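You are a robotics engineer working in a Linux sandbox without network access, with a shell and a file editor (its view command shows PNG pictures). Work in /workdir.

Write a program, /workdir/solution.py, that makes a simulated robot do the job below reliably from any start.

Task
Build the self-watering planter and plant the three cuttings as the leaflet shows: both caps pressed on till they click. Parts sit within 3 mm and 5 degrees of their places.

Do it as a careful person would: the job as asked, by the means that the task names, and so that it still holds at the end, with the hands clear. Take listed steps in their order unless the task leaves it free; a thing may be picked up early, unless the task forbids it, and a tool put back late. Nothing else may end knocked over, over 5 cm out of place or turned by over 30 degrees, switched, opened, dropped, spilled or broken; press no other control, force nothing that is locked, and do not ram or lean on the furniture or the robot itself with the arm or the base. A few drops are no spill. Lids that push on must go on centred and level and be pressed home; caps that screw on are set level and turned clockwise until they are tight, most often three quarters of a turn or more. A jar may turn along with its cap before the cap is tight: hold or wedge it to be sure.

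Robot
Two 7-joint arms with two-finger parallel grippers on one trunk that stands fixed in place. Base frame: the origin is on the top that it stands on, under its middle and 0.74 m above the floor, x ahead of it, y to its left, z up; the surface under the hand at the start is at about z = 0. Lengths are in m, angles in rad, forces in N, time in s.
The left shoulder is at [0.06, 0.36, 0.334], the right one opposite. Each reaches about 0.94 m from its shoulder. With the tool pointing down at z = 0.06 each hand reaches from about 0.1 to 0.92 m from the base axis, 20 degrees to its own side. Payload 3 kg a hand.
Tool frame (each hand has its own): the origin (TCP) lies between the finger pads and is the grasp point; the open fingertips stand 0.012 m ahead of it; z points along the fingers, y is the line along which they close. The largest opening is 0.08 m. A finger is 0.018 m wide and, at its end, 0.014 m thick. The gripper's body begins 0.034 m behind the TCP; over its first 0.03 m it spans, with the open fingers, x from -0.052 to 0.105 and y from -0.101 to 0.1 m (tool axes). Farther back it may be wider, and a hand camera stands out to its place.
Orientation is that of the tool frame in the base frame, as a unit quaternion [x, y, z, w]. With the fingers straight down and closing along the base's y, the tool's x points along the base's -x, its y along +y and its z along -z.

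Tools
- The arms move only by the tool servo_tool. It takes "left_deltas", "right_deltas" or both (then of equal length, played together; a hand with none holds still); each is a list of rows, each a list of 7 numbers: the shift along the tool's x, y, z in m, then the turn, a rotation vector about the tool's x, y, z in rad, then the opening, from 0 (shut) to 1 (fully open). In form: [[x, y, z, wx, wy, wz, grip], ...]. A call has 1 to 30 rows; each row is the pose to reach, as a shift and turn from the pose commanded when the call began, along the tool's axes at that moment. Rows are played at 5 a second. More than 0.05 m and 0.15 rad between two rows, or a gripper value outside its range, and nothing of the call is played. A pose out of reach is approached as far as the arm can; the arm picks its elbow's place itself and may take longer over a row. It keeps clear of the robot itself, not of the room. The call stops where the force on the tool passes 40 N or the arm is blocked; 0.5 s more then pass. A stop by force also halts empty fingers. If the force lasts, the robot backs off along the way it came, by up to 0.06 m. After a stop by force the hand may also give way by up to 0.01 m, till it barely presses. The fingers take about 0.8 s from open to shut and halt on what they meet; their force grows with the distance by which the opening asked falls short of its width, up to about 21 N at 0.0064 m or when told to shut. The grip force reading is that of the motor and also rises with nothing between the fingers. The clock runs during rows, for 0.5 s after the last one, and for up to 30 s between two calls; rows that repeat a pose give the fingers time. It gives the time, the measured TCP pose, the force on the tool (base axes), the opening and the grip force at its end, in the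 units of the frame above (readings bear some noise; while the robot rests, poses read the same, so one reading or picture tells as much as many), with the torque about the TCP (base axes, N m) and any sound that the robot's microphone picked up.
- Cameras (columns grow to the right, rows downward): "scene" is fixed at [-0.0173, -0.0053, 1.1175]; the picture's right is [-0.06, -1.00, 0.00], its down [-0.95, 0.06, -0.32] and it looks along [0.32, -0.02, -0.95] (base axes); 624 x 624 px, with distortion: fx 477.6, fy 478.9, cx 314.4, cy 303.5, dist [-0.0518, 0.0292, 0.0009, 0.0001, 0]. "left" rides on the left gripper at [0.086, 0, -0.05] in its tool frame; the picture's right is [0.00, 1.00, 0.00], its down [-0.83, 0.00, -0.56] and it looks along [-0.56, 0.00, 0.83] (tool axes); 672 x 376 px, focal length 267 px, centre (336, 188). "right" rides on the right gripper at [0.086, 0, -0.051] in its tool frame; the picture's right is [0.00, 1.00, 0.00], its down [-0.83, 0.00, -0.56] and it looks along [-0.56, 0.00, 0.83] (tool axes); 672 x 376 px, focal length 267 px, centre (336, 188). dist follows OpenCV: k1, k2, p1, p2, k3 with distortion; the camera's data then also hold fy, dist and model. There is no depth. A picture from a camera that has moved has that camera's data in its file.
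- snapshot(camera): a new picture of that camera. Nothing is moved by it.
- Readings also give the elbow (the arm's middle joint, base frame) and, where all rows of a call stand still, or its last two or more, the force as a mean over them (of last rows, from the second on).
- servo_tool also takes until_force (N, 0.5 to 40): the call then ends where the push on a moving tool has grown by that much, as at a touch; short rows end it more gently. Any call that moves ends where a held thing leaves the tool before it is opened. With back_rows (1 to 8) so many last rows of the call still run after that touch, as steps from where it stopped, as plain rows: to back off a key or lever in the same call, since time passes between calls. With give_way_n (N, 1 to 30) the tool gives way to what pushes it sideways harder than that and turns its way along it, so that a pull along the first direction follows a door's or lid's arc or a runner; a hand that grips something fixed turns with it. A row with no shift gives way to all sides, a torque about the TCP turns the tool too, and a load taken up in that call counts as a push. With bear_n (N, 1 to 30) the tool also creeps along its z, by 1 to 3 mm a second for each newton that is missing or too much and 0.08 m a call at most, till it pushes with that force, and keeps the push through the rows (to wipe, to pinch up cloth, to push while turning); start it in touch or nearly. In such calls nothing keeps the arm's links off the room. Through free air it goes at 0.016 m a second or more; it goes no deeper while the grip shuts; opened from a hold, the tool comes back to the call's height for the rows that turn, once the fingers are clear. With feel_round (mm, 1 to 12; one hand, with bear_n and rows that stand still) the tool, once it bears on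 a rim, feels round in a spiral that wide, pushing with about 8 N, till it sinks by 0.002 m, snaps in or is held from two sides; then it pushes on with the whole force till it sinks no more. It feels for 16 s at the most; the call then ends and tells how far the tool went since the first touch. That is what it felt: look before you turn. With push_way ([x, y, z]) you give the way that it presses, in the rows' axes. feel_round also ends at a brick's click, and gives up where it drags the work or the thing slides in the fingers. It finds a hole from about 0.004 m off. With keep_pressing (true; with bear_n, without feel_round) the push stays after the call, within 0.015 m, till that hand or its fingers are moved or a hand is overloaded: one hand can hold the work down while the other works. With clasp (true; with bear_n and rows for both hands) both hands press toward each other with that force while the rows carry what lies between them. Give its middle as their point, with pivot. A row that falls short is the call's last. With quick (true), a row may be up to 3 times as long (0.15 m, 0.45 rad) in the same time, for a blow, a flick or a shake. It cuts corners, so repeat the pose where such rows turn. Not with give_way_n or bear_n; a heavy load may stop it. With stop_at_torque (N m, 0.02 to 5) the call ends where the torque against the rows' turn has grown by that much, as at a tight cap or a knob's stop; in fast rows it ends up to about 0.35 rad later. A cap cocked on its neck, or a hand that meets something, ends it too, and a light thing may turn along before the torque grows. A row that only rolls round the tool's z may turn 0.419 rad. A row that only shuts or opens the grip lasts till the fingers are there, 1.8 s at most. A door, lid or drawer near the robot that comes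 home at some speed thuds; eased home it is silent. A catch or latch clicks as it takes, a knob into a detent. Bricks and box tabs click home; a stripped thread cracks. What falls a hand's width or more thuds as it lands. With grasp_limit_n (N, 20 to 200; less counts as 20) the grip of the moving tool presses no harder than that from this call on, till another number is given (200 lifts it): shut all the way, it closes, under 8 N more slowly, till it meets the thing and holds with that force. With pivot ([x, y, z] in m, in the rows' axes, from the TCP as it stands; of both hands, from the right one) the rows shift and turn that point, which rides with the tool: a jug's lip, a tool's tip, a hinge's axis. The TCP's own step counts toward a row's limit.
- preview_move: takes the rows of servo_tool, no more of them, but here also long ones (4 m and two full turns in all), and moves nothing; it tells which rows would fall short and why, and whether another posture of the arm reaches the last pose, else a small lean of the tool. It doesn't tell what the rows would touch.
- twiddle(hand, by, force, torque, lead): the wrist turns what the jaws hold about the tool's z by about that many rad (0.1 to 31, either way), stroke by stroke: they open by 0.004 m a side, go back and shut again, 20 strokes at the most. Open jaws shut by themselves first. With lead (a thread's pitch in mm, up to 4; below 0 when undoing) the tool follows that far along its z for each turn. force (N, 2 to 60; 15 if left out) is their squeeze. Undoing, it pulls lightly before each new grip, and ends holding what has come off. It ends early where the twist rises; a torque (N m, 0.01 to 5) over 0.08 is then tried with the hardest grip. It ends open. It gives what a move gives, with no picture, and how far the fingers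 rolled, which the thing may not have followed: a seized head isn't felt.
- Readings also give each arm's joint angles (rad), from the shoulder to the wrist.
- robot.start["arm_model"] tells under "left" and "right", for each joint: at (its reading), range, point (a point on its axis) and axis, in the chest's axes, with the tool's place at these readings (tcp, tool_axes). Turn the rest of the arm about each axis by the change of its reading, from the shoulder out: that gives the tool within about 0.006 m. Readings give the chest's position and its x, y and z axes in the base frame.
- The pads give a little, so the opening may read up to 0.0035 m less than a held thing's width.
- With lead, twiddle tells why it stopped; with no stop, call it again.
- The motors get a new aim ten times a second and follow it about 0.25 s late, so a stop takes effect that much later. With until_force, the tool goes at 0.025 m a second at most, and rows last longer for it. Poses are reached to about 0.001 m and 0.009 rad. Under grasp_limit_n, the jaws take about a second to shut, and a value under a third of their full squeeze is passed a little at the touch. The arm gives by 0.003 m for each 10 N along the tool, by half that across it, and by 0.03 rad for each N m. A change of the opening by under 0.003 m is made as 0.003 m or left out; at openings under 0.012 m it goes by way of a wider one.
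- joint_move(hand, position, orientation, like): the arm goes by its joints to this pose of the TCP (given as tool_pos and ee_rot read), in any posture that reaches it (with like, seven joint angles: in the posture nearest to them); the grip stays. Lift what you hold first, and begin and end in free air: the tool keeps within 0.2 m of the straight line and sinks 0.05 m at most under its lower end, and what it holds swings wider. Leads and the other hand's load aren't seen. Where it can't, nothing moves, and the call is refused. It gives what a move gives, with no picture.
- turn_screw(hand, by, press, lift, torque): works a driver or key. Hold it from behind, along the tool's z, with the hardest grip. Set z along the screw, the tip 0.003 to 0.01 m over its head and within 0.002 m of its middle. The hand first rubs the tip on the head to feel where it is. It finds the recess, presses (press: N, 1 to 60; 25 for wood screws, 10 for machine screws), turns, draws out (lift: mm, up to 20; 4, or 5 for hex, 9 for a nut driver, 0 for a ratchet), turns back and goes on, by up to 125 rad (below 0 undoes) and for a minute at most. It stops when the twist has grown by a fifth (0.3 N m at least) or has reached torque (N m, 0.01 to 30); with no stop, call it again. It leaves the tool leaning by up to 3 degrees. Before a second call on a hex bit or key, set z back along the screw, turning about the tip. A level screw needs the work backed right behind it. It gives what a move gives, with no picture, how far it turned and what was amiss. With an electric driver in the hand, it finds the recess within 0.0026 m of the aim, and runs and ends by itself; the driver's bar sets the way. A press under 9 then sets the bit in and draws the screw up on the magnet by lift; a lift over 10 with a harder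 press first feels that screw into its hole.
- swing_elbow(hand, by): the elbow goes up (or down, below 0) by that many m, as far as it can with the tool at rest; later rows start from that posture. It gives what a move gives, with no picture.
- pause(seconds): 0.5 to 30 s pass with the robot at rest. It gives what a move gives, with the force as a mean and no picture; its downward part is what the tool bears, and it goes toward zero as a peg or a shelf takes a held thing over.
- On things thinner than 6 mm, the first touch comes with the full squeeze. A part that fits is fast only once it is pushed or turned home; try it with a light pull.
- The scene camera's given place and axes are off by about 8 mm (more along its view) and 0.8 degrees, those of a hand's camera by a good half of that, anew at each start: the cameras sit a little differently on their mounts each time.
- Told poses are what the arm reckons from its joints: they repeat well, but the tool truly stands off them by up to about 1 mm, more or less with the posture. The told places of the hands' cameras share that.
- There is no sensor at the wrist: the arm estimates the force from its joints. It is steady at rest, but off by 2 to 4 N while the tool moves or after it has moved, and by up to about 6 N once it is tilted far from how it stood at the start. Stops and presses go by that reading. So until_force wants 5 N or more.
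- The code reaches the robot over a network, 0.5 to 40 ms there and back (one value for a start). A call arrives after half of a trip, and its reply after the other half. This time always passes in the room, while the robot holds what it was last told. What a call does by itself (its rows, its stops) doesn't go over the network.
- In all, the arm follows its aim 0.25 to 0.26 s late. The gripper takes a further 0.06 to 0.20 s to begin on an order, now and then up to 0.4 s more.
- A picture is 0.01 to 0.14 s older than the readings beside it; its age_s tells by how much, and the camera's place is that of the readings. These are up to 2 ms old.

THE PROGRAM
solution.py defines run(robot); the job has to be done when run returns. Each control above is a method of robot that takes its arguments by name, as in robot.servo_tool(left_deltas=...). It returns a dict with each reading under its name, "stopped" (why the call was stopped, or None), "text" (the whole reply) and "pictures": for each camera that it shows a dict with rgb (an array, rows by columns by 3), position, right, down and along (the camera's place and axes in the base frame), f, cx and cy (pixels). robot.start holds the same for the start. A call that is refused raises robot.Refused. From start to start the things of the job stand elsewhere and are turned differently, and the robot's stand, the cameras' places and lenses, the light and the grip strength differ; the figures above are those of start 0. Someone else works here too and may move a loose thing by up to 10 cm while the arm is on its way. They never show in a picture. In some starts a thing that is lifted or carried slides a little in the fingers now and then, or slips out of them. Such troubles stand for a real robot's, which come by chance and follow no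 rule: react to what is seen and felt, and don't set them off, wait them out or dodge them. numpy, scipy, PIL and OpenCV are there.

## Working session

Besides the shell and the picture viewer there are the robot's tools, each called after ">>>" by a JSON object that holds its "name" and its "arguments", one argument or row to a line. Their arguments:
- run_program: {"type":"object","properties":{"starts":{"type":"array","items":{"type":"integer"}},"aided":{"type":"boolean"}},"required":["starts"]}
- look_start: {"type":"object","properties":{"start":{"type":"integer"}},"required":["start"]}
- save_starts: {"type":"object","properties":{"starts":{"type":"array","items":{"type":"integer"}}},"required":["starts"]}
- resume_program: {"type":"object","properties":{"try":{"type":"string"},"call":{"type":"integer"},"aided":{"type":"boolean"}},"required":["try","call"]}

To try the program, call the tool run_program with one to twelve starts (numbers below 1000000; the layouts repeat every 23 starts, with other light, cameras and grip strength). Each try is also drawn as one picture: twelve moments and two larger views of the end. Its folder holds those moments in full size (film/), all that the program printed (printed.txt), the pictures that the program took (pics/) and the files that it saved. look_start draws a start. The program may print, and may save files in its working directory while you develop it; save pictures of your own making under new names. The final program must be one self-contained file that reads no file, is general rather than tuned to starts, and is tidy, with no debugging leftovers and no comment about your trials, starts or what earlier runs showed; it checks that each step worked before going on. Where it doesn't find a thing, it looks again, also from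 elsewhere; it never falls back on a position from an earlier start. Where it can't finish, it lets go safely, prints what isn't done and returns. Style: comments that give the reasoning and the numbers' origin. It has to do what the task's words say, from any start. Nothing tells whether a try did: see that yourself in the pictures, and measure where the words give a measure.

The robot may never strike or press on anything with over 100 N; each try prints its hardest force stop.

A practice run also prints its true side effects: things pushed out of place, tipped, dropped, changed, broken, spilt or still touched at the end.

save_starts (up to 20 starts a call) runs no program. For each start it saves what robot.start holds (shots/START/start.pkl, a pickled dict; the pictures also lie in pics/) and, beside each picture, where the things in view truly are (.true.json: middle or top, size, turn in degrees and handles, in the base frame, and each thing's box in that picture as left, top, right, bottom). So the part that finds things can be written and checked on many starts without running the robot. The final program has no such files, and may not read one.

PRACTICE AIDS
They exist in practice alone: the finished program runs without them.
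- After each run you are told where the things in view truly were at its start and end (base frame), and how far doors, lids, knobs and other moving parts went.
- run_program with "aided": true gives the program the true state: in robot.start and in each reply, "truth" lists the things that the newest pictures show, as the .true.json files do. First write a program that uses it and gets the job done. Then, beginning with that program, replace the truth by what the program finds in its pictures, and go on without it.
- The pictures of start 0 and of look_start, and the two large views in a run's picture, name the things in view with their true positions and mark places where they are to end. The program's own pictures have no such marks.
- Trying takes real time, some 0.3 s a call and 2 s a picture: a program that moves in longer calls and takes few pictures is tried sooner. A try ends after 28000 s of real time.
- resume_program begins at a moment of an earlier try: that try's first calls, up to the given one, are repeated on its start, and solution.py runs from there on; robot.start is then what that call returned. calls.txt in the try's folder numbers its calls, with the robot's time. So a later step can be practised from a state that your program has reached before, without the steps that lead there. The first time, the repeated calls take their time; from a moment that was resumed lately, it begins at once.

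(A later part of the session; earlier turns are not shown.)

```bash
cd /workdir; cat src/c_arm.py
```

```text
# ----------------------------------------------------------------------------- the arms

FULL_OPENING = 0.08
CAMERA_LEAN = 34.3 * DEG    # at this pitch of the tool its camera looks straight down
ROW_SHIFT, ROW_TURN, ROWS_PER_CALL = 0.048, 0.14, 30    # just inside servo_tool's limits


def hand_boxes(opening):
    """The hand as boxes in the tool frame (lows, highs): two fingertips, two finger roots, the
    body, the block on its back, the camera, its stalk and the handle on the wrist."""
    half = opening / 2 / MM
    boxes = np.array([
        [-9, half, -7, 9, half + 14, 12], [-9, -half - 14, -7, 9, -half, 12],
        [-11, half + 8, -34, 11, half + 26, -7], [-11, -half - 26, -34, 11, -half - 8, -7],
        [-20, -101, -112, 20, 101, -34], [-52, -17, -82, -20, 17, -44],
        [73, -16, -83, 108, 16, -47], [20, -6, -98, 76, 6, -68],
        [-80, -80, -158, 0, 0, -110]]) * MM
    return boxes[:, :3], boxes[:, 3:]


def camera_pose(picture):
    """A camera's frame has x to the right, y down and z along its view."""
    axes = np.array([picture["right"], picture["down"], picture["along"]]).T
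    return pose_of(picture["position"], Rotation.from_matrix(axes).as_matrix())


class Arm:
    """One arm: a model of its joints, and moves of its tool to poses in the base frame."""

    # Radii of the balls that link_balls sets along the arm: shoulder (2), upper arm (2),
    # elbow (2), forearm (6), wrist (4).
    BALLS = np.array([65, 65, 60, 60, 60, 60, 60, 60, 45, 45, 50, 50, 55, 50, 50, 46]) * MM

    def __init__(self, robot, side):
        self.robot, self.side = robot, side
        model = robot.start["arm_model"][side]
        chest = pose_of(robot.start["chest position"], np.array(robot.start["chest axes"]).T)
        self.reference = np.array(model["at"])
        self.limits = np.array(model["range"])
        self.points = placed(chest, model["point"])
        self.axes = unit(np.array(model["axis"]) @ chest[:3, :3].T)
        self.crosses = np.cross(np.eye(3)[None], self.axes[:, None, :])
        self.tool = chest @ pose_of(model["tcp"], Rotation.from_matrix(
            np.array(model["tool_axes"]).T).as_matrix())
        self.base = np.array([*self.points[0, :2], 0.0])
        self.read(robot.start)
        self.aim = self.pose            # the pose last commanded: rows count from it
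        self.opening = FULL_OPENING     # the opening last asked for
        self.mounts = []
        self.note_mount(robot.start["pictures"][side])
        self.camera_error = np.eye(4)   # from the camera's told pose to its true one
        self.hold = np.eye(4)           # the held thing's pose in the tool frame

    # -- model

    def forward(self, joints):
        """Tool poses, and the joints' points and axes, for rows of joint angles."""
        joints = np.atleast_2d(joints)
        rotation = np.tile(np.eye(3), (len(joints), 1, 1))
        shift = np.zeros((len(joints), 3))
        points, axes = [], []
        for j, cross in enumerate(self.crosses):
            points.append(rotation @ self.points[j] + shift)
            axes.append(rotation @ self.axes[j])
            angle = (joints[:, j] - self.reference[j])[:, None, None]
            rotation = rotation @ (np.eye(3) + np.sin(angle) * cross
                                   + (1 - np.cos(angle)) * (cross @ cross))
            shift = points[-1] - rotation @ self.points[j]
        poses = np.tile(np.eye(4), (len(joints), 1, 1))
        poses[:, :3, :3], poses[:, :3, 3] = rotation, shift
        return poses @ self.tool, np.stack(points, 1), np.stack(axes, 1)

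    def solve(self, poses, seeds, rounds=12):
        """Joint angles near the seeds that reach the poses, by damped least squares, and whether
        they do. The third joint, which swings the elbow out, stays as seeded."""
        poses = poses.reshape(-1, 4, 4)
        joints = np.array(np.broadcast_to(seeds, (len(poses), 7)), float)
        for _ in range(rounds):
            now, points, axes = self.forward(joints)
            twist = rotation_vector(poses[:, :3, :3] @ now[:, :3, :3].transpose(0, 2, 1))
            error = np.hstack([poses[:, :3, 3] - now[:, :3, 3], 0.3 * twist])
            slope = np.concatenate([np.cross(axes, now[:, None, :3, 3] - points), 0.3 * axes], 2)
            slope[:, 2] = 0
            normal = slope.transpose(0, 2, 1) @ slope + 1e-4 * np.eye(6)
            step = (slope @ np.linalg.solve(normal, error[..., None]))[..., 0]
            joints += step * 0.6 / np.maximum(np.abs(step).max(1, keepdims=True), 0.6)
            joints[:, :6] = joints[:, :6].clip(self.limits[:6, 0], self.limits[:6, 1])
        return joints, np.linalg.norm(error, axis=1) < 0.001

    def posture(self, poses, swing=0.0):
        """Elbow-up joint angles for the poses, the third joint at swing, and whether they reach."""
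        poses = poses.reshape(-1, 4, 4)
        wrist = poses[:, :3, 3] - 0.2 * poses[:, :3, 2] - self.base
        sign = np.sign(self.axes[0, 2])     # the two arms count their turns in opposite senses
        bearing = np.arctan2(wrist[:, 1], wrist[:, 0])
        seeds = np.tile([0, 0, swing, 2.2, 0, 1.3, 0], (len(poses), 1))
        seeds[:, 0] = sign * bearing - swing
        seeds[:, 6] = sign * (bearing - np.arctan2(-poses[:, 0, 1], poses[:, 1, 1]))
        joints, reached = self.solve(poses, seeds, rounds=20)
        middle = self.limits[6].mean()
        joints[:, 6] = middle + wrapped(joints[:, 6] - middle)
        return joints, reached

    def slack(self, joints):
        """How far each joint is from the nearer end of its range."""
        return np.minimum(joints - self.limits[:, 0], self.limits[:, 1] - joints)

    def link_balls(self, joints):
        """Tool poses, and the middles of the balls (see BALLS) that stand for the links."""
        poses, points, axes = self.forward(joints)
        shoulder, upper, elbow, wrist = (points[:, j] for j in (1, 2, 3, 4))
        along = axes[:, 4] * np.sign(np.sum(axes[:, 4] * (wrist - elbow), 1, keepdims=True))
        return poses, np.stack([
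            shoulder + 0.07 * axes[:, 1], shoulder - 0.07 * axes[:, 1],
            0.6 * shoulder + 0.4 * upper, 0.3 * shoulder + 0.7 * upper,
            elbow + 0.055 * axes[:, 3], elbow - 0.055 * axes[:, 3],
            wrist - 0.31 * along, wrist - 0.22 * along,
            wrist - 0.11 * along + 0.07 * axes[:, 5], wrist - 0.11 * along - 0.07 * axes[:, 5],
            wrist + 0.075 * axes[:, 5], wrist - 0.075 * axes[:, 5],
            wrist, *[poses[:, :3, 3] - back * poses[:, :3, 2] for back in (0.247, 0.197, 0.152)],
        ], 1)

    # -- moves

    def read(self, reply):
        rotation = Rotation.from_quat(reply[f"{self.side}_ee_rot"]).as_matrix()
        self.pose = pose_of(reply[f"{self.side}_tool_pos"], rotation)
        self.joints = np.array(reply[f"{self.side}_joint angles"])
        self.force = np.array(reply[f"{self.side}_force"])
        self.width = reply[f"{self.side}_gripper_width"]
        self.reply = reply

    def note_mount(self, picture):
        """The camera's told pose in the tool frame, as a mean that evens out the readings' noise."""
        self.mounts.append(inverse(self.pose) @ camera_pose(picture))
        mean = np.mean(self.mounts[:12], 0)
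        self.mount = pose_of(mean[:3, 3], Rotation.from_matrix(mean[:3, :3]).as_matrix())

    def rows(self, poses):
        back = inverse(self.aim)
        steps = [back @ pose for pose in poses]
        grip = self.opening / FULL_OPENING
        return {f"{self.side}_deltas": [
            [*s[:3, 3].tolist(), *rotation_vector(s[:3, :3]).tolist(), grip] for s in steps]}

    def play(self, poses, **options):
        """One call of servo_tool. Returns why it ended early, or None."""
        self.read(self.robot.servo_tool(**self.rows(poses), **options))
        stopped = self.reply["stopped"]
        if not stopped and "out of reach" in self.reply["text"]:
            stopped = "out of reach"
        strayed = np.linalg.norm(self.pose[:3, 3] - poses[-1][:3, 3]) > 0.004
        self.aim = self.pose if stopped or strayed or "bear_n" in options else poses[-1]
        return stopped

    def follow(self, poses, pace=1.0, **options):
        """Through the poses, at this share of the top speed, easing in and out so that what is
        held does not turn in the pads. Returns why it ended early, or None."""
        knots = [self.aim, *poses]
        lengths = [max(np.linalg.norm(b[:3, 3] - a[:3, 3]) / ROW_SHIFT,
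                       np.linalg.norm(rotation_vector(a[:3, :3].T @ b[:3, :3])) / ROW_TURN, 1e-9)
                   for a, b in zip(knots, knots[1:])]
        marks = np.r_[0, np.cumsum(lengths)] / pace
        # Long ways are cut into equal calls, each with half-speed first and last rows, and one
        # more in which the arm comes to rest.
        calls = int(np.ceil(marks[-1] / (ROWS_PER_CALL - 2)))
        for call in range(calls):
            steps = np.r_[0.5, np.ones(int(np.ceil(marks[-1] / calls)) - 1), 0.5, 0]
            shares = (call + np.cumsum(steps) / steps.sum()) / calls
            places = np.interp(shares * marks[-1], marks, np.arange(len(knots)))
            whole = np.minimum(places.astype(int), len(knots) - 2)
            stopped = self.play([between(knots[k], knots[k + 1], place - k)
                                 for k, place in zip(whole, places)], **options)
            if stopped:
                return stopped
        return None

    def move(self, *poses, pace=1.0, **options):
        """As follow, for ways that should be free: any early end is trouble."""
        stopped = self.follow(poses, pace, **options)
        if stopped:
            raise Trouble(f"the {self.side} hand was stopped: {stopped}")

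    def can_follow(self, poses):
        return "fall short" not in self.robot.preview_move(**self.rows(poses))["text"]

    def take_posture(self, joints):
        """Keeps the tool's pose and brings the arm into this posture. False if it cannot."""
        try:
            self.read(self.robot.joint_move(
                hand=self.side, position=self.aim[:3, 3].tolist(), like=joints.tolist(),
                orientation=Rotation.from_matrix(self.aim[:3, :3]).as_quat().tolist()))
        except self.robot.Refused:
            return False
        self.aim = self.pose
        return not self.reply["stopped"]

    def set_opening(self, opening):
        """The fingers take up to 0.6 s to begin and 0.8 s for their whole way: 7 rows."""
        self.opening = float(np.clip(opening, 0, FULL_OPENING))
        self.play([self.aim] * 7)
```

```bash
cd /workdir; cat src/d_plan.py
```

```text
# ----------------------------------------------------------------------------- planning

# The least gaps and the gaps that are liked (m), for the columns of Planner.gaps: the nine boxes
# of the hand and the arm's links against the room, then the robot against itself.
LEAST_GAPS = np.array([1, 1, 2, 2, 4, 4, 4, 4, 4, 10, 4]) * MM
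LIKED_GAPS = np.array([6, 6, 10, 10, 16, 16, 20, 16, 20, 40, 25]) * MM
# The same for how far each joint stays from the ends of its range. Near those of the wrist the
# controller swings the elbow far out, so they are given a wide berth.
LEAST_SLACK = np.array([0.1, 0.1, 0.1, 0.03, 0.2, 0.12, 0.2])
LIKED_SLACK = np.array([0.4, 0.4, 0.4, 0.2, 0.8, 0.4, 0.7])
SELF_MARGIN = 0.02      # what the controller keeps between the robot's own parts
PITCHES = np.array([0, 12, -12, 24, -24, 36, -36, 48, -48, 60, 72, 84]) * DEG
YAWS = np.arange(24) * 15 * DEG
PICK_LIFT = 0.05        # straight up out of the deepest recess (25 mm), with room to spare
HOVER = 0.02            # a part is measured this far over the mouth of its place
LETTING_GO = 0.009      # how much wider than a part the fingers open to let it go
BOARD_SPOTS = [(-110, -55), (110, -55), (-110, 35), (110, 35)]      # plain wood near its edges


def fixed_balls(arms):
    """Balls (x, y, z, radius) for the arms' feet and columns and for the camera post."""
    column = [[0, 0, z, radius] for z, radius in (
        (0.02, 0.078), (0.06, 0.072), (0.1, 0.066), (0.14, 0.062), (0.18, 0.06), (0.22, 0.06),
        (0.26, 0.06))] + [[x, y, 0.03, 0.06] for x in (-0.04, -0.1) for y in (-0.04, 0.04)]
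    balls = [np.array(column) + [*arm.base, SELF_MARGIN] for arm in arms]
    bracket = [[0, 0, 0.01, 0.05], [0, 0, 0.06, 0.04]] + [
        [x, 0, 0.11, 0.03] for x in (-0.08, -0.04, 0, 0.02, 0.045)]
    pole = [[-0.15 * (z - 0.05), 0, z, 0.03 + SELF_MARGIN] for z in np.arange(0.15, 0.95, 0.04)]
    return np.vstack([*balls, bracket, pole])


def box_gaps(boxes, points, radii=0.0):
    """The distance from each box to the nearest of the points (or balls)."""
    lows, highs = boxes
    squares = sum((values - values.clip(low[:, None], high[:, None])) ** 2
                  for values, low, high in zip(np.ascontiguousarray(points.T), lows.T, highs.T))
    return (np.sqrt(squares) - radii).min(1)


def pitch_cost(pose):
    """Upright fingers grip most surely."""
    return 0.6 * np.arccos(np.clip(-pose[2, 2], -1, 1)) ** 2


def cheapest(plans):
    return min(filter(None, plans), key=lambda plan: plan.cost, default=None)


class Way:
    """A checked way for one hand: from a gate in free air to a pose among the things."""

    def __init__(self, arm, poses, joints, opening, cost):
        self.arm, self.opening, self.cost = arm, opening, cost
        self.gate, self.above, self.goal = poses
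        self.gate_joints = joints


class Place:
    """Where a thing is to go: its pose there, and how deep it sinks past its surroundings."""

    def __init__(self, pose, depth=0.0, turns=0):
        self.pose, self.depth = pose, depth
        self.yaws = np.arange(turns) * 2 * np.pi / turns if turns else YAWS


class Transfer:
    """One hand's plan for taking a thing by a grip and putting it in a place."""

    def __init__(self, thing, grip, pick, place, put, cost):
        self.thing, self.grip, self.pick, self.place, self.put = thing, grip, pick, place, put
        self.arm, self.cost = pick.arm, cost


class Planner:
    """Knows what stands where, and finds grips and ways that touch nothing else."""

    def __init__(self, arms):
        self.arms = arms
        self.things = []
        self.fixed = fixed_balls(arms)
        # Until the table's edges are seen, the arms stay about where they start.
        self.fence = np.array([[-0.45, -0.62], [0.73, 0.7]])
        self.table = np.array([[0, -0.4], [0.7, 0.4]])
        # An arm at rest holds its hand high over its foot, above all that the other does.
        self.rest = {arm: arm.posture(tool_pose(arm.base + [0.3, 0, 0.72]))[0][0] for arm in arms}

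    def other(self, arm):
        return self.arms[1 - self.arms.index(arm)]

    def all(self, shape):
        return [thing for thing in self.things if thing.shape is shape]

    def room(self, without=(), added=()):
        """A search tree of points on the things."""
        things = [thing for thing in self.things if thing not in without and not thing.held]
        skins = [placed(thing.pose, thing.shape.skin) for thing in [*things, *added]]
        return cKDTree(np.vstack([[[0, 0, -1]], *skins]), balanced_tree=False)

    def floor_under(self, point):
        """The height of the table, the board, the trough's bottom or the deck under a point."""
        height = 0.0
        for shape, top in ((BOARD, BOARD_TOP), (TROUGH, TROUGH_BOTTOM), (DECK, DECK_TOP)):
            for thing in self.all(shape):
                local = placed(inverse(thing.pose), point)
                if (np.abs(local[:2]) < shape.corners[:, :2].max(0)).all() and local[2] > top * MM:
                    height = max(height, thing.pose[2, 3] + top * MM)
        return height

    @staticmethod
    def hand_gaps(poses, opening, room):
        boxes = lows, highs = hand_boxes(opening)
        gaps = (poses[:, None, 2, 3] + poses[:, 2, :3] @ (lows + highs).T / 2
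                - np.abs(poses[:, 2, :3]) @ (highs - lows).T / 2)           # over the table
        # Only points within 25 mm of the box round the whole hand are of interest.
        middle, half = (lows.min(0) + highs.max(0)) / 2, (highs.max(0) - lows.min(0)) / 2 + 0.025
        hearts = poses[:, :3, 3] + poses[:, :3, :3] @ middle
        spans = np.abs(poses[:, :3, :3]) @ half
        points = room.data[((room.data > (hearts - spans).min(0)) & (room.data < (hearts + spans).max(0))).all(1)]
        for k, pose in enumerate(poses):
            local = pose[:3, :3].T @ (points - pose[:3, 3]).T
            near = np.flatnonzero(np.logical_and.reduce(np.abs(local - middle[:, None]) < half[:, None]))
            if len(near):
                gaps[k] = np.minimum(gaps[k], box_gaps(boxes, local[:, near].T))
        return gaps

    def gaps(self, arm, joints, opening, room, other_joints=None):
        """For each posture, the gaps that LEAST_GAPS lists."""
        poses, balls = arm.link_balls(joints)
        other = self.other(arm)
        other_pose, other_balls = other.link_balls(
            self.rest[other] if other_joints is None else other_joints)
        other_hand = placed(other_pose[0], [[0, y, -0.06] for y in (-0.06, 0, 0.06)]
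                            + [[0.07, 0, -0.06], [0, 0, -0.02]])
        robot = np.vstack([self.fixed, np.c_[other_balls[0], Arm.BALLS + SELF_MARGIN],
                           np.c_[other_hand, np.full(5, 0.06 + SELF_MARGIN)]])
        links, radii = balls[:, 4:], Arm.BALLS[4:]      # from the elbow on
        to_things = room.query(links, distance_upper_bound=0.15)[0]
        to_fence = np.minimum(links[..., :2] - self.fence[0], self.fence[1] - links[..., :2]).min(2)
        link_gap = (np.minimum(np.minimum(to_things, to_fence), links[..., 2]) - radii).min(1)
        palms = poses[:, :2, 3] - 0.07 * poses[:, :2, 2]        # the hand is a ball of 0.1 m here
        link_gap = np.minimum(link_gap, np.minimum(palms - self.fence[0], self.fence[1] - palms).min(1) - 0.1)
        self_gap = (np.linalg.norm(links[:, :, None] - robot[:, :3], axis=3)
                    - robot[:, 3] - radii[:, None]).min((1, 2))
        boxes = hand_boxes(opening)
        for k, pose in enumerate(poses):
            near = np.vstack([robot, np.c_[balls[k, :4], Arm.BALLS[:4] + SELF_MARGIN]])
            local = (near[:, :3] - pose[:3, 3]) @ pose[:3, :3]
            self_gap[k] = min(self_gap[k], box_gaps(boxes, local, near[:, 3]).min())
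        return np.c_[self.hand_gaps(poses, opening, room), link_gap, self_gap]

    def load_gaps(self, poses, load, room):
        """The gap between what the hand holds (points in the tool frame) and all else."""
        points = load @ poses[:, :3, :3].transpose(0, 2, 1) + poses[:, None, :3, 3]
        to_robot = (np.linalg.norm(points[:, :, None] - self.fixed[:, :3], axis=3)
                    - self.fixed[:, 3] + SELF_MARGIN).min(2)
        to_things = room.query(points, distance_upper_bound=0.1)[0]
        return np.minimum(np.minimum(to_robot, to_things), points[..., 2]).min(1)

    # -- ways in to a pose

    def ways(self, arm, goals, lift, back, opening, room):
        """For each goal pose the best Way or None. A way comes in along the fingers by back,
        then straight down by lift."""
        ways = [None] * len(goals)
        free = (self.hand_gaps(goals, opening, room) > LEAST_GAPS[:9]).all(1)
        for swing in (0, 0.5, -0.5, 1.0, -1.0):
            todo = np.array([k for k in np.flatnonzero(free) if ways[k] is None], int)
            if not len(todo):
                break
            joints, good = arm.posture(goals[todo], swing)
            above = moved(goals[todo], lift * UP)
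            gate = above @ pose_of([0, 0, -back])
            steps = [moved(goals[todo], height * UP)
                     for height in np.linspace(0, lift, int(lift / 0.03) + 2)]
            steps += [above @ pose_of([0, 0, -back / 2]), gate] if back else []
            worst = np.full((len(todo), len(LEAST_GAPS)), np.inf)
            slack = np.full((len(todo), 7), np.inf)
            for poses in steps:
                live = np.flatnonzero(good)
                if not len(live):
                    break
                joints[live], good[live] = arm.solve(poses[live], joints[live], rounds=6)
                slack[live] = np.minimum(slack[live], arm.slack(joints[live]))
                good &= (slack > LEAST_SLACK).all(1)
                live = np.flatnonzero(good)
                if len(live):
                    worst[live] = np.minimum(worst[live], self.gaps(arm, joints[live], opening, room))
                    good &= (worst > LEAST_GAPS).all(1)
            # Each gap or joint that is tighter than liked costs up to 1.
            cost = (((1 - worst / LIKED_GAPS).clip(0, 1) ** 2).sum(1) + 0.5 * abs(swing)
                    + ((1 - slack / LIKED_SLACK).clip(0, 1) ** 2).sum(1)
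                    + (0.9 - joints[:, 3]).clip(0)                  # an arm stretched out
                    + 0.02 * np.abs(joints[:, 6] - arm.joints[6]))  # a long turn of the wrist
            for k in np.flatnonzero(good):
                ways[todo[k]] = Way(arm, (gate[k], above[k], goals[todo[k]]), joints[k].copy(),
                                    opening, cost[k])
        return ways

    # -- grips

    def grip_poses(self, pose, grip, pitch):
        """The tool poses of this pitch that close level across the grip of a thing at pose."""
        point, along = placed(pose, grip.point), pose[:3, :3] @ grip.along
        yaws = YAWS + yaw_of(pose)
        if abs(along[2]) < np.cos(12 * DEG):
            yaws = np.arctan2(along[1], along[0]) + np.array([0, np.pi])
        # The fingertips' lowest corner stays as deep as when upright, and 2 mm off the floor.
        corner = 0.012 * np.cos(pitch) + 0.009 * abs(np.sin(pitch))
        point[2] = max(point[2] - 0.012, self.floor_under(point) + 0.002) + corner
        return np.array([tool_pose(point, yaw, pitch) for yaw in yaws])

    def put_ways(self, arm, holds, grip, place, room):
        """For each hold (the thing's pose in the tool frame) the best Way to the place, or None."""
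        goals = np.array([[place.pose @ turn(z=yaw) @ inverse(hold) for yaw in place.yaws]
                          for hold in holds]).reshape(-1, 4, 4)
        # A round thing's holds lead to the same goals over and over.
        twins = np.array([min(near) for near in cKDTree(goals.reshape(-1, 16)).query_ball_point(
            goals.reshape(-1, 16), 1e-4)])
        unique = np.unique(twins[goals[:, 2, 2] < -0.1])
        ways = dict(zip(unique, self.ways(arm, goals[unique], place.depth + HOVER, 0.04,
                                          grip.width + LETTING_GO, room))) if len(unique) else {}
        for way in filter(None, ways.values()):
            way.cost += pitch_cost(way.goal)
        return [cheapest(ways.get(k) for k in row) for row in twins.reshape(len(holds), -1)]

    def transfer(self, thing, place, limit=np.inf, without=()):
        """The cheapest Transfer of the thing to the place that costs less than limit, or None."""
        best, shape = None, thing.shape
        here = self.room([thing, *without], [thing])
        there = self.room([thing, *without], [Thing(shape, place.pose)])
        choices = [(0.6 * rank + extra + pitch_cost(tool_pose(UP, 0, pitch))
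                    + 0.5 * np.linalg.norm(thing.middle - arm.base), arm, grip, pitch, play)
                   for arm in self.arms for rank, grip in enumerate(shape.grips)
                   for pitch in PITCHES for play, extra in ((0.024, 0), (0.012, 0.4))]
        for cost, arm, grip, pitch, play in sorted(choices, key=lambda choice: choice[0]):
            if cost >= limit:
                break
            goals = self.grip_poses(thing.pose, grip, pitch)
            picks = list(filter(None, self.ways(arm, goals, PICK_LIFT, 0.06, grip.width + play, here)))
            picks = [pick for pick in picks if cost + pick.cost < limit]
            if not picks:
                continue
            holds = [inverse(pick.goal) @ thing.pose for pick in picks]
            for pick, put in zip(picks, self.put_ways(arm, holds, grip, place, there)):
                if put and cost + pick.cost + put.cost < limit:
                    limit = cost + pick.cost + put.cost
                    best = Transfer(thing, grip, pick, place, put, limit)
        return best

    def free_spots(self, thing, count):
        """Roomy spots on the table, within easy reach, to set the thing down on."""
        xs, ys = (np.arange(low + 0.1, high - 0.1, 0.02) for low, high in self.table.T)
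        spots = np.array([[x, y, 0] for x in xs for y in ys])
        flat = cKDTree(self.room([thing]).data[1:, :2])
        room = flat.query(spots[:, :2])[0] - thing.shape.radius
        reach = np.array([np.linalg.norm(spots - arm.base, axis=1) for arm in self.arms])
        usable = ((room > 0.02) & (reach.min(0) > 0.25) & (spots[:, 0] > 0.15)
                  & (np.linalg.norm(spots - thing.middle * [1, 1, 0], axis=1) > 0.04))
        merit = room.clip(0, 0.09) - 0.1 * (reach.max(0) - 0.6).clip(0) - 0.5 * (0.32 - reach.min(0)).clip(0)
        found = []
        while usable.any() and len(found) < count:
            found.append(spots[usable][merit[usable].argmax()])
            usable &= np.linalg.norm(spots - found[-1], axis=1) > 0.12
        return found

    def first_move(self, thing, place, without=()):
        """The Transfer that takes the thing to the place, or else the one that takes it to a
        spot from where it goes on more easily. None if there is neither."""
        best = self.transfer(thing, place, without=without)
        limit = best.cost if best else np.inf
        if limit < 3.5:
            return best
        spots = self.free_spots(thing, 4)
        if tilt_of(thing.pose) > 60 * DEG:
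            # Standing a short thing up takes a hand that hangs lower than the thing's foot.
            spots += [placed(board.pose, np.array([x, y, BOARD_TOP]) * MM)
                      for board in self.all(BOARD) for x, y in BOARD_SPOTS]
        for spot in spots:
            stand = pose_of(spot) @ turn(z=yaw_of(place.pose))
            if self.room([thing]).query(spot + thing.shape.middle)[0] < min(0.015, thing.shape.radius):
                continue
            onward = self.transfer(Thing(thing.shape, stand), place, min(limit - 1.5, 3.5), [thing, *without])
            first = onward and self.transfer(thing, Place(stand, turns=thing.shape.turns),
                                             limit - 1 - onward.cost, without)
            if first:
                best, limit = first, 1 + first.cost + onward.cost
                if first.cost < 2.5:
                    break
        return best

    # -- travel through free air

    def route(self, arm, goal, load=None):
        """Postures from where the arm is to the goal posture, with nothing in the way; or None.
        The straight way in the joints is tried first, then ways over raised postures."""
        room, start = self.room(), arm.joints
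        other = self.other(arm).joints

        def least_gap(joints):
            gaps = self.gaps(arm, joints, arm.opening, room, other).min(1)
            if load is None:
                return gaps
            return np.minimum(gaps, self.load_gaps(arm.forward(joints)[0], load, room))

        def line(a, b):
            return np.linspace(a, b, int(np.abs(b - a).max() / 0.04) + 2)

        # Near the ends the gap may be as small as it is there; 6 cm on it has to be 25 mm.
        ends = arm.forward([start, goal])[0][:, :3, 3]
        end_gaps = least_gap(np.array([start, goal])) - 0.002
        known = {}

        def is_free(a, b):
            key = (a.tobytes(), b.tobytes())
            if key not in known:
                joints = line(a, b)
                away = np.linalg.norm(arm.forward(joints)[0][:, None, :3, 3] - ends, axis=2)
                wanted = (np.minimum(end_gaps, 0.025) + (away - 0.03).clip(0) * 0.3).min(1)
                known[key] = bool((least_gap(joints) >= np.minimum(wanted, 0.025)).all())
            return known[key]

        def raised(joints):
            pose = arm.forward(joints)[0][0]
            outward = (pose[:3, 3] - arm.base) * [1, 1, 0]
            # Higher up the arm is at ease from 0.36 to 0.62 m out from its foot.
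            easing = unit(outward) * np.clip(np.linalg.norm(outward), 0.36, 0.62) - outward
            poses = [moved(pose, rise * UP + share * easing)
                     for rise, share in ((0.06, 0), (0.12, 0), (0.1, 1), (0.2, 0.5), (0.3, 1))]
            found, good = arm.solve(np.array(poses), joints, rounds=15)
            return [joints] + [q for q, ok in zip(found, good)
                               if ok and (arm.slack(q) > LEAST_SLACK / 2).all()]

        ups, downs = raised(start), raised(goal)
        pairs = sorted(((i, j) for i in range(len(ups)) for j in range(len(downs))), key=sum)
        middles = arm.posture(np.array([tool_pose(arm.base + [x, y, z]) for x, y, z in (
            (0.4, 0, 0.45), (0.35, -np.sign(arm.base[1]) * 0.25, 0.5), (0.32, 0, 0.65))]))[0]
        for middle in [None, *middles]:
            for i, j in pairs:
                stops = [start, ups[i], *([] if middle is None else [middle.copy()]), downs[j], goal]
                if middle is not None:
                    stops[2][6] = (ups[i][6] + downs[j][6]) / 2
                legs = [(a, b) for a, b in zip(stops, stops[1:]) if a is not b]
                if all(is_free(a, b) for a, b in legs):
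                    return np.vstack([line(a, b)[1:] for a, b in legs])
        return None
```

```bash
cd /workdir; cat src/e_view.py src/g_crew.py
```

```text
# ----------------------------------------------------------------------------- pictures

class View:
    """A picture of a hand's camera, with where it was taken and what of the robot is in it."""

    def __init__(self, arm, picture, balls, held=None):
        self.arm, self.balls = arm, balls
        self.rgb = picture["rgb"]
        self.told = camera_pose(picture)
        self.focal = picture["f"]
        self.centre = np.array([picture["cx"], picture["cy"]]) - 0.5    # pixels count from 0
        self.tool = self.told @ inverse(arm.mount)      # has one more digit than the tool's reading
        self.width = arm.width
        self.held = held and Thing(held.shape, self.tool @ arm.hold)

    @property
    def pose(self):
        return self.told @ self.arm.camera_error

    def local(self, points):
        pose = self.pose
        return (points - pose[:3, 3]) @ pose[:3, :3]

    def pixels(self, points):
        local = self.local(points)
        return self.focal * local[..., :2] / np.maximum(local[..., 2:], 0.001) + self.centre

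    def points(self, pixels, depths):
        """The points that lie behind these pixels, this far along the camera's axis."""
        flat = np.c_[(pixels - self.centre) / self.focal, np.ones(len(pixels))]
        return placed(self.pose, flat * np.reshape(depths, (-1, 1)))

    def sample(self, image, pixels):
        pixels = pixels.astype(np.float32)
        return cv2.remap(image, pixels[..., 0], pixels[..., 1], cv2.INTER_LINEAR,
                         borderMode=cv2.BORDER_REPLICATE)

    def behind_robot(self, points):
        """Whether the fingers or the links stand between the camera and the points."""
        eye = self.pose[:3, 3]
        lows, highs = (corners[:4, None] for corners in hand_boxes(self.width))
        start = placed(inverse(self.tool), eye)
        rays = placed(inverse(self.tool), points) - start + 1e-9
        meets = np.stack([(lows - 0.002 - start) / rays, (highs + 0.002 - start) / rays])
        enter, leave = meets.min(0).max(2), meets.max(0).min(2)
        hidden = ((enter < leave) & (enter < 1.1)).any(0)
        rays, middles = points - eye, self.balls[:, :3] - eye
        lengths = np.sum(rays * rays, 1, keepdims=True)
        towards = rays @ middles.T
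        shares = (towards / lengths).clip(0, 1)
        squares = np.sum(middles * middles, 1) - 2 * shares * towards + shares ** 2 * lengths
        return hidden | (squares < self.balls[:, 3] ** 2).any(1)

    def behind_things(self, points, things, reach=0.995):
        """Whether one of the things begins before this share of the way to the points."""
        eye = self.pose[:3, 3]
        hidden = np.zeros(len(points), bool)
        ways = unit(points - eye)
        for thing in things:
            aside = np.linalg.norm(np.cross(thing.middle - eye, ways), axis=1)
            near = np.flatnonzero(aside < thing.shape.extent)
            if len(near):
                back = inverse(thing.pose)
                start, ends = placed(back, eye), placed(back, points[near])
                for piece in thing.shape.pieces:
                    enter, leave = piece.span(start, ends)
                    hidden[near] |= (enter < leave) & (enter < reach) & (leave > 0)
        return hidden

    def sees(self, points, things=()):
        pixels = self.pixels(points)
        seen = ((self.local(points)[:, 2] > 0.03) & (pixels > 3).all(1)
                & (pixels < np.array(self.rgb.shape[1::-1]) - 4).all(1))
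        seen[seen] = ~self.behind_robot(points[seen])
        seen[seen] = ~self.behind_things(points[seen], things)
        return seen

    def edges_of(self, thing, others):
        """Where the picture should show edges of the thing: points on it, the edges' outward
        directions in the picture, and which side is the brighter (see circle_mark)."""
        shape, found = thing.shape, []
        if self.local(thing.middle)[2] < 0.03:
            return np.zeros((0, 3)), np.zeros((0, 2)), np.zeros(0)
        for piece in shape.outlined:
            corners = placed(thing.pose, piece.corners)
            pixels = self.pixels(corners)
            loop = cv2.convexHull(pixels.astype(np.float32), returnPoints=False)[:, 0]
            loop = np.r_[loop, loop[0]]
            sides = np.diff(pixels[loop], axis=0)
            marks = np.r_[0, np.cumsum(np.linalg.norm(sides, axis=1))]
            places = np.interp(np.arange(0.5, marks[-1], max(2.0, marks[-1] / 160)),
                               marks, np.arange(len(loop)))
            k, share = places.astype(int), (places % 1)[:, None]
            points = corners[loop[k]] * (1 - share) + corners[loop[k + 1]] * share
            normals = unit(sides[k, ::-1] * [1, -1])
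            # An outline that lies over another piece of the same thing shows no sure edge.
            beside = self.points(self.pixels(points) + 1.5 * normals, self.local(points)[:, 2])
            free = ~self.behind_things(beside, [thing], reach=np.inf)
            found.append((points[free], normals[free], np.zeros(free.sum())))
        if shape.marks and (self.pose[:3, 3] - thing.middle) @ thing.pose[:3, 2] > 0:
            points = placed(thing.pose, shape.marks[0])
            outward = shape.marks[1] @ thing.pose[:3, :3].T
            along = self.pixels(points + 1e-4 * np.cross(thing.pose[:3, 2], outward)) - self.pixels(points)
            free = ~self.behind_things(points + 0.001 * thing.pose[:3, 2], [thing])
            found.append((points[free], unit(along[free, ::-1] * [-1, 1]), shape.marks[2][free]))
        if not found:
            return np.zeros((0, 3)), np.zeros((0, 2)), np.zeros(0)
        points, normals, brighter = (np.concatenate(column) for column in zip(*found))
        seen = self.sees(points, others)
        return points[seen], normals[seen], brighter[seen]

    def nearest_edges(self, pixels, normals, brighter, reach):
        """How far out along the normals the clearest edge within reach (px) lies, and whether
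        there is one."""
        steps = np.arange(-reach - 2, reach + 2.01, 0.5)
        line = pixels[:, None] + steps[:, None] * normals[:, None]
        aside = (normals[:, ::-1] * [1, -1])[:, None]
        image = self.rgb.astype(np.float32)
        colours = np.mean([self.sample(image, line + k * aside) for k in (-0.7, 0, 0.7)], 0)
        slopes = 2 * gaussian_filter1d(colours, 1.4, axis=1, order=1)       # per pixel
        strength = np.where(brighter[:, None] == 0, np.linalg.norm(slopes, axis=2),
                            (-brighter[:, None] * slopes.sum(2) / np.sqrt(3)).clip(0))
        peaks = ((strength >= np.roll(strength, 1, 1)) & (strength >= np.roll(strength, -1, 1))
                 & (np.abs(steps) <= reach))
        best = np.argmax(strength * peaks * np.exp(-0.5 * (steps / reach) ** 2), 1)
        best, row = best.clip(1, len(steps) - 2), np.arange(len(pixels))
        before, top, after = (strength[row, best + k] for k in (-1, 0, 1))
        offsets = steps[best] + 0.25 * (before - after) / np.minimum(before - 2 * top + after, -1e-6)
        return offsets, peaks[row, best] & (top > 3)        # grain stays under 3 levels a pixel


def align(thing, views, others, spread, reach=0.006, frame=None, calibrate=None):
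    """Moves the thing till its edges lie on those in the views. Returns the share of them that
    is found there and their number.

    spread says how far it may have shifted along, and turned about, the axes of frame (the
    base's, at the thing's middle, if left out); 0 holds it. reach is how far off it may be at
    first. With calibrate, an arm, that arm's camera error is solved for as well.
    """
    frame = pose_of(thing.middle) if frame is None else frame
    # The unknowns: the thing's shift and turn, the camera's, and how far blur widens outlines.
    spread = np.r_[spread, np.repeat([0.006, 0.01], 3) * (calibrate is not None), 0.3]
    total, support = np.zeros(13), np.zeros(0, bool)
    for share in (1, 1, 0.6, 0.3, 0, 0):
        slopes, errors, scales, found = [], [], [], []
        for view in views:
            hiding = others + ([view.held] if view.held and not thing.held else [])
            points, normals, brighter = view.edges_of(thing, hiding)
            if not len(points):
                continue
            local = view.local(points)
            pixel_reach = round(np.clip(share * reach * view.focal / np.median(local[:, 2]), 2, 14))
            offsets, good = view.nearest_edges(view.pixels(points), normals, brighter, pixel_reach)
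            # How a point's picture moves along its normal as the point moves.
            pull = view.focal / local[:, 2:] * np.c_[
                normals, -np.sum(normals * local[:, :2], 1) / local[:, 2]]
            framed = pull @ view.pose[:3, :3].T @ frame[:3, :3]
            slopes.append(np.c_[
                framed, np.cross(placed(inverse(frame), points), framed),
                -np.c_[pull, np.cross(local, pull)] * (view.arm is calibrate), brighter == 0])
            errors.append(offsets - total[12] * (brighter == 0))
            scales.append(np.full(len(points), pixel_reach / 5))
            found.append(good)
        if not slopes:
            return 0.0, 0
        slopes, errors, scales, found = map(np.concatenate, (slopes, errors, scales, found))
        slopes, step = slopes * spread, np.zeros(13)
        for _ in range(6):
            # Cauchy weights. Neighbouring points err alike, so each counts as if 1.5 px off.
            weights = found / (1 + ((errors - slopes @ step) / scales) ** 2) / 1.5 ** 2
            step = np.linalg.solve(slopes.T * weights @ slopes + np.eye(13),
                                   slopes.T * weights @ errors - total / np.maximum(spread, 1e-9))
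        support = found & (np.abs(errors - slopes @ step) < 1)
        step *= spread
        total += step
        thing.pose = frame @ moved(turn(*step[3:6]), step[:3]) @ inverse(frame) @ thing.pose
        if calibrate is not None:
            calibrate.camera_error = calibrate.camera_error @ moved(turn(*step[9:12]), step[6:9])
    return support.mean(), len(support)


# ----------------------------------------------------------------------------- moving and looking

class Crew:
    """The two arms at work: they travel, look, and keep the planner's map up to date."""

    def __init__(self, robot):
        self.robot = robot
        self.arms = [Arm(robot, "left"), Arm(robot, "right")]
        self.planner = Planner(self.arms)
        self.load = {arm: None for arm in self.arms}    # the thing that each hand holds

    def look(self, arm):
        picture = self.robot.snapshot(camera=arm.side)["pictures"][arm.side]
        arm.note_mount(picture)
        other = self.planner.other(arm)
        balls = np.vstack([self.planner.fixed - [0, 0, 0, SELF_MARGIN / 2],
                           np.c_[arm.link_balls(arm.joints)[1][0], Arm.BALLS][:8],
                           np.c_[other.link_balls(other.joints)[1][0], Arm.BALLS]])
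        return View(arm, picture, balls, self.load[arm])

    def travel(self, arm, joints, pose=None):
        """Through free air to this posture, in which the tool has this pose."""
        thing = self.load[arm]
        load = thing and placed(arm.hold, thing.shape.skin[::len(thing.shape.skin) // 250 + 1])
        route = self.planner.route(arm, joints, load)
        if route is None:
            raise Trouble(f"the {arm.side} arm finds no free way")
        poses = list(arm.forward(route)[0])
        poses[-1] = poses[-1] if pose is None else pose
        arm.move(*poses, pace=0.7 if thing else 1.0)
        # The controller picks the elbow's place itself. The plan holds only for the planned one.
        if np.abs(arm.joints - joints).max() > 0.15:
            arm.take_posture(joints)
            arm.move(poses[-1])

    def rest(self, arm):
        if np.abs(arm.joints - self.planner.rest[arm]).max() > 0.2:
            self.travel(arm, self.planner.rest[arm])

    def look_from(self, arm, camera, yaw=0.0, pitch=CAMERA_LEAN):
        """A picture from this camera position; None if the hand cannot get there."""
        pose = tool_pose(camera, yaw, pitch) @ pose_of(-arm.mount[:3, 3])
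        joints, reached = arm.posture(pose)
        if not reached[0] or (arm.slack(joints) < LEAST_SLACK).any():
            return None
        if self.planner.gaps(arm, joints, arm.opening, self.planner.room()).min() < 0.02:
            return None
        self.rest(self.planner.other(arm))
        self.travel(arm, joints[0], pose)
        return self.look(arm)
```

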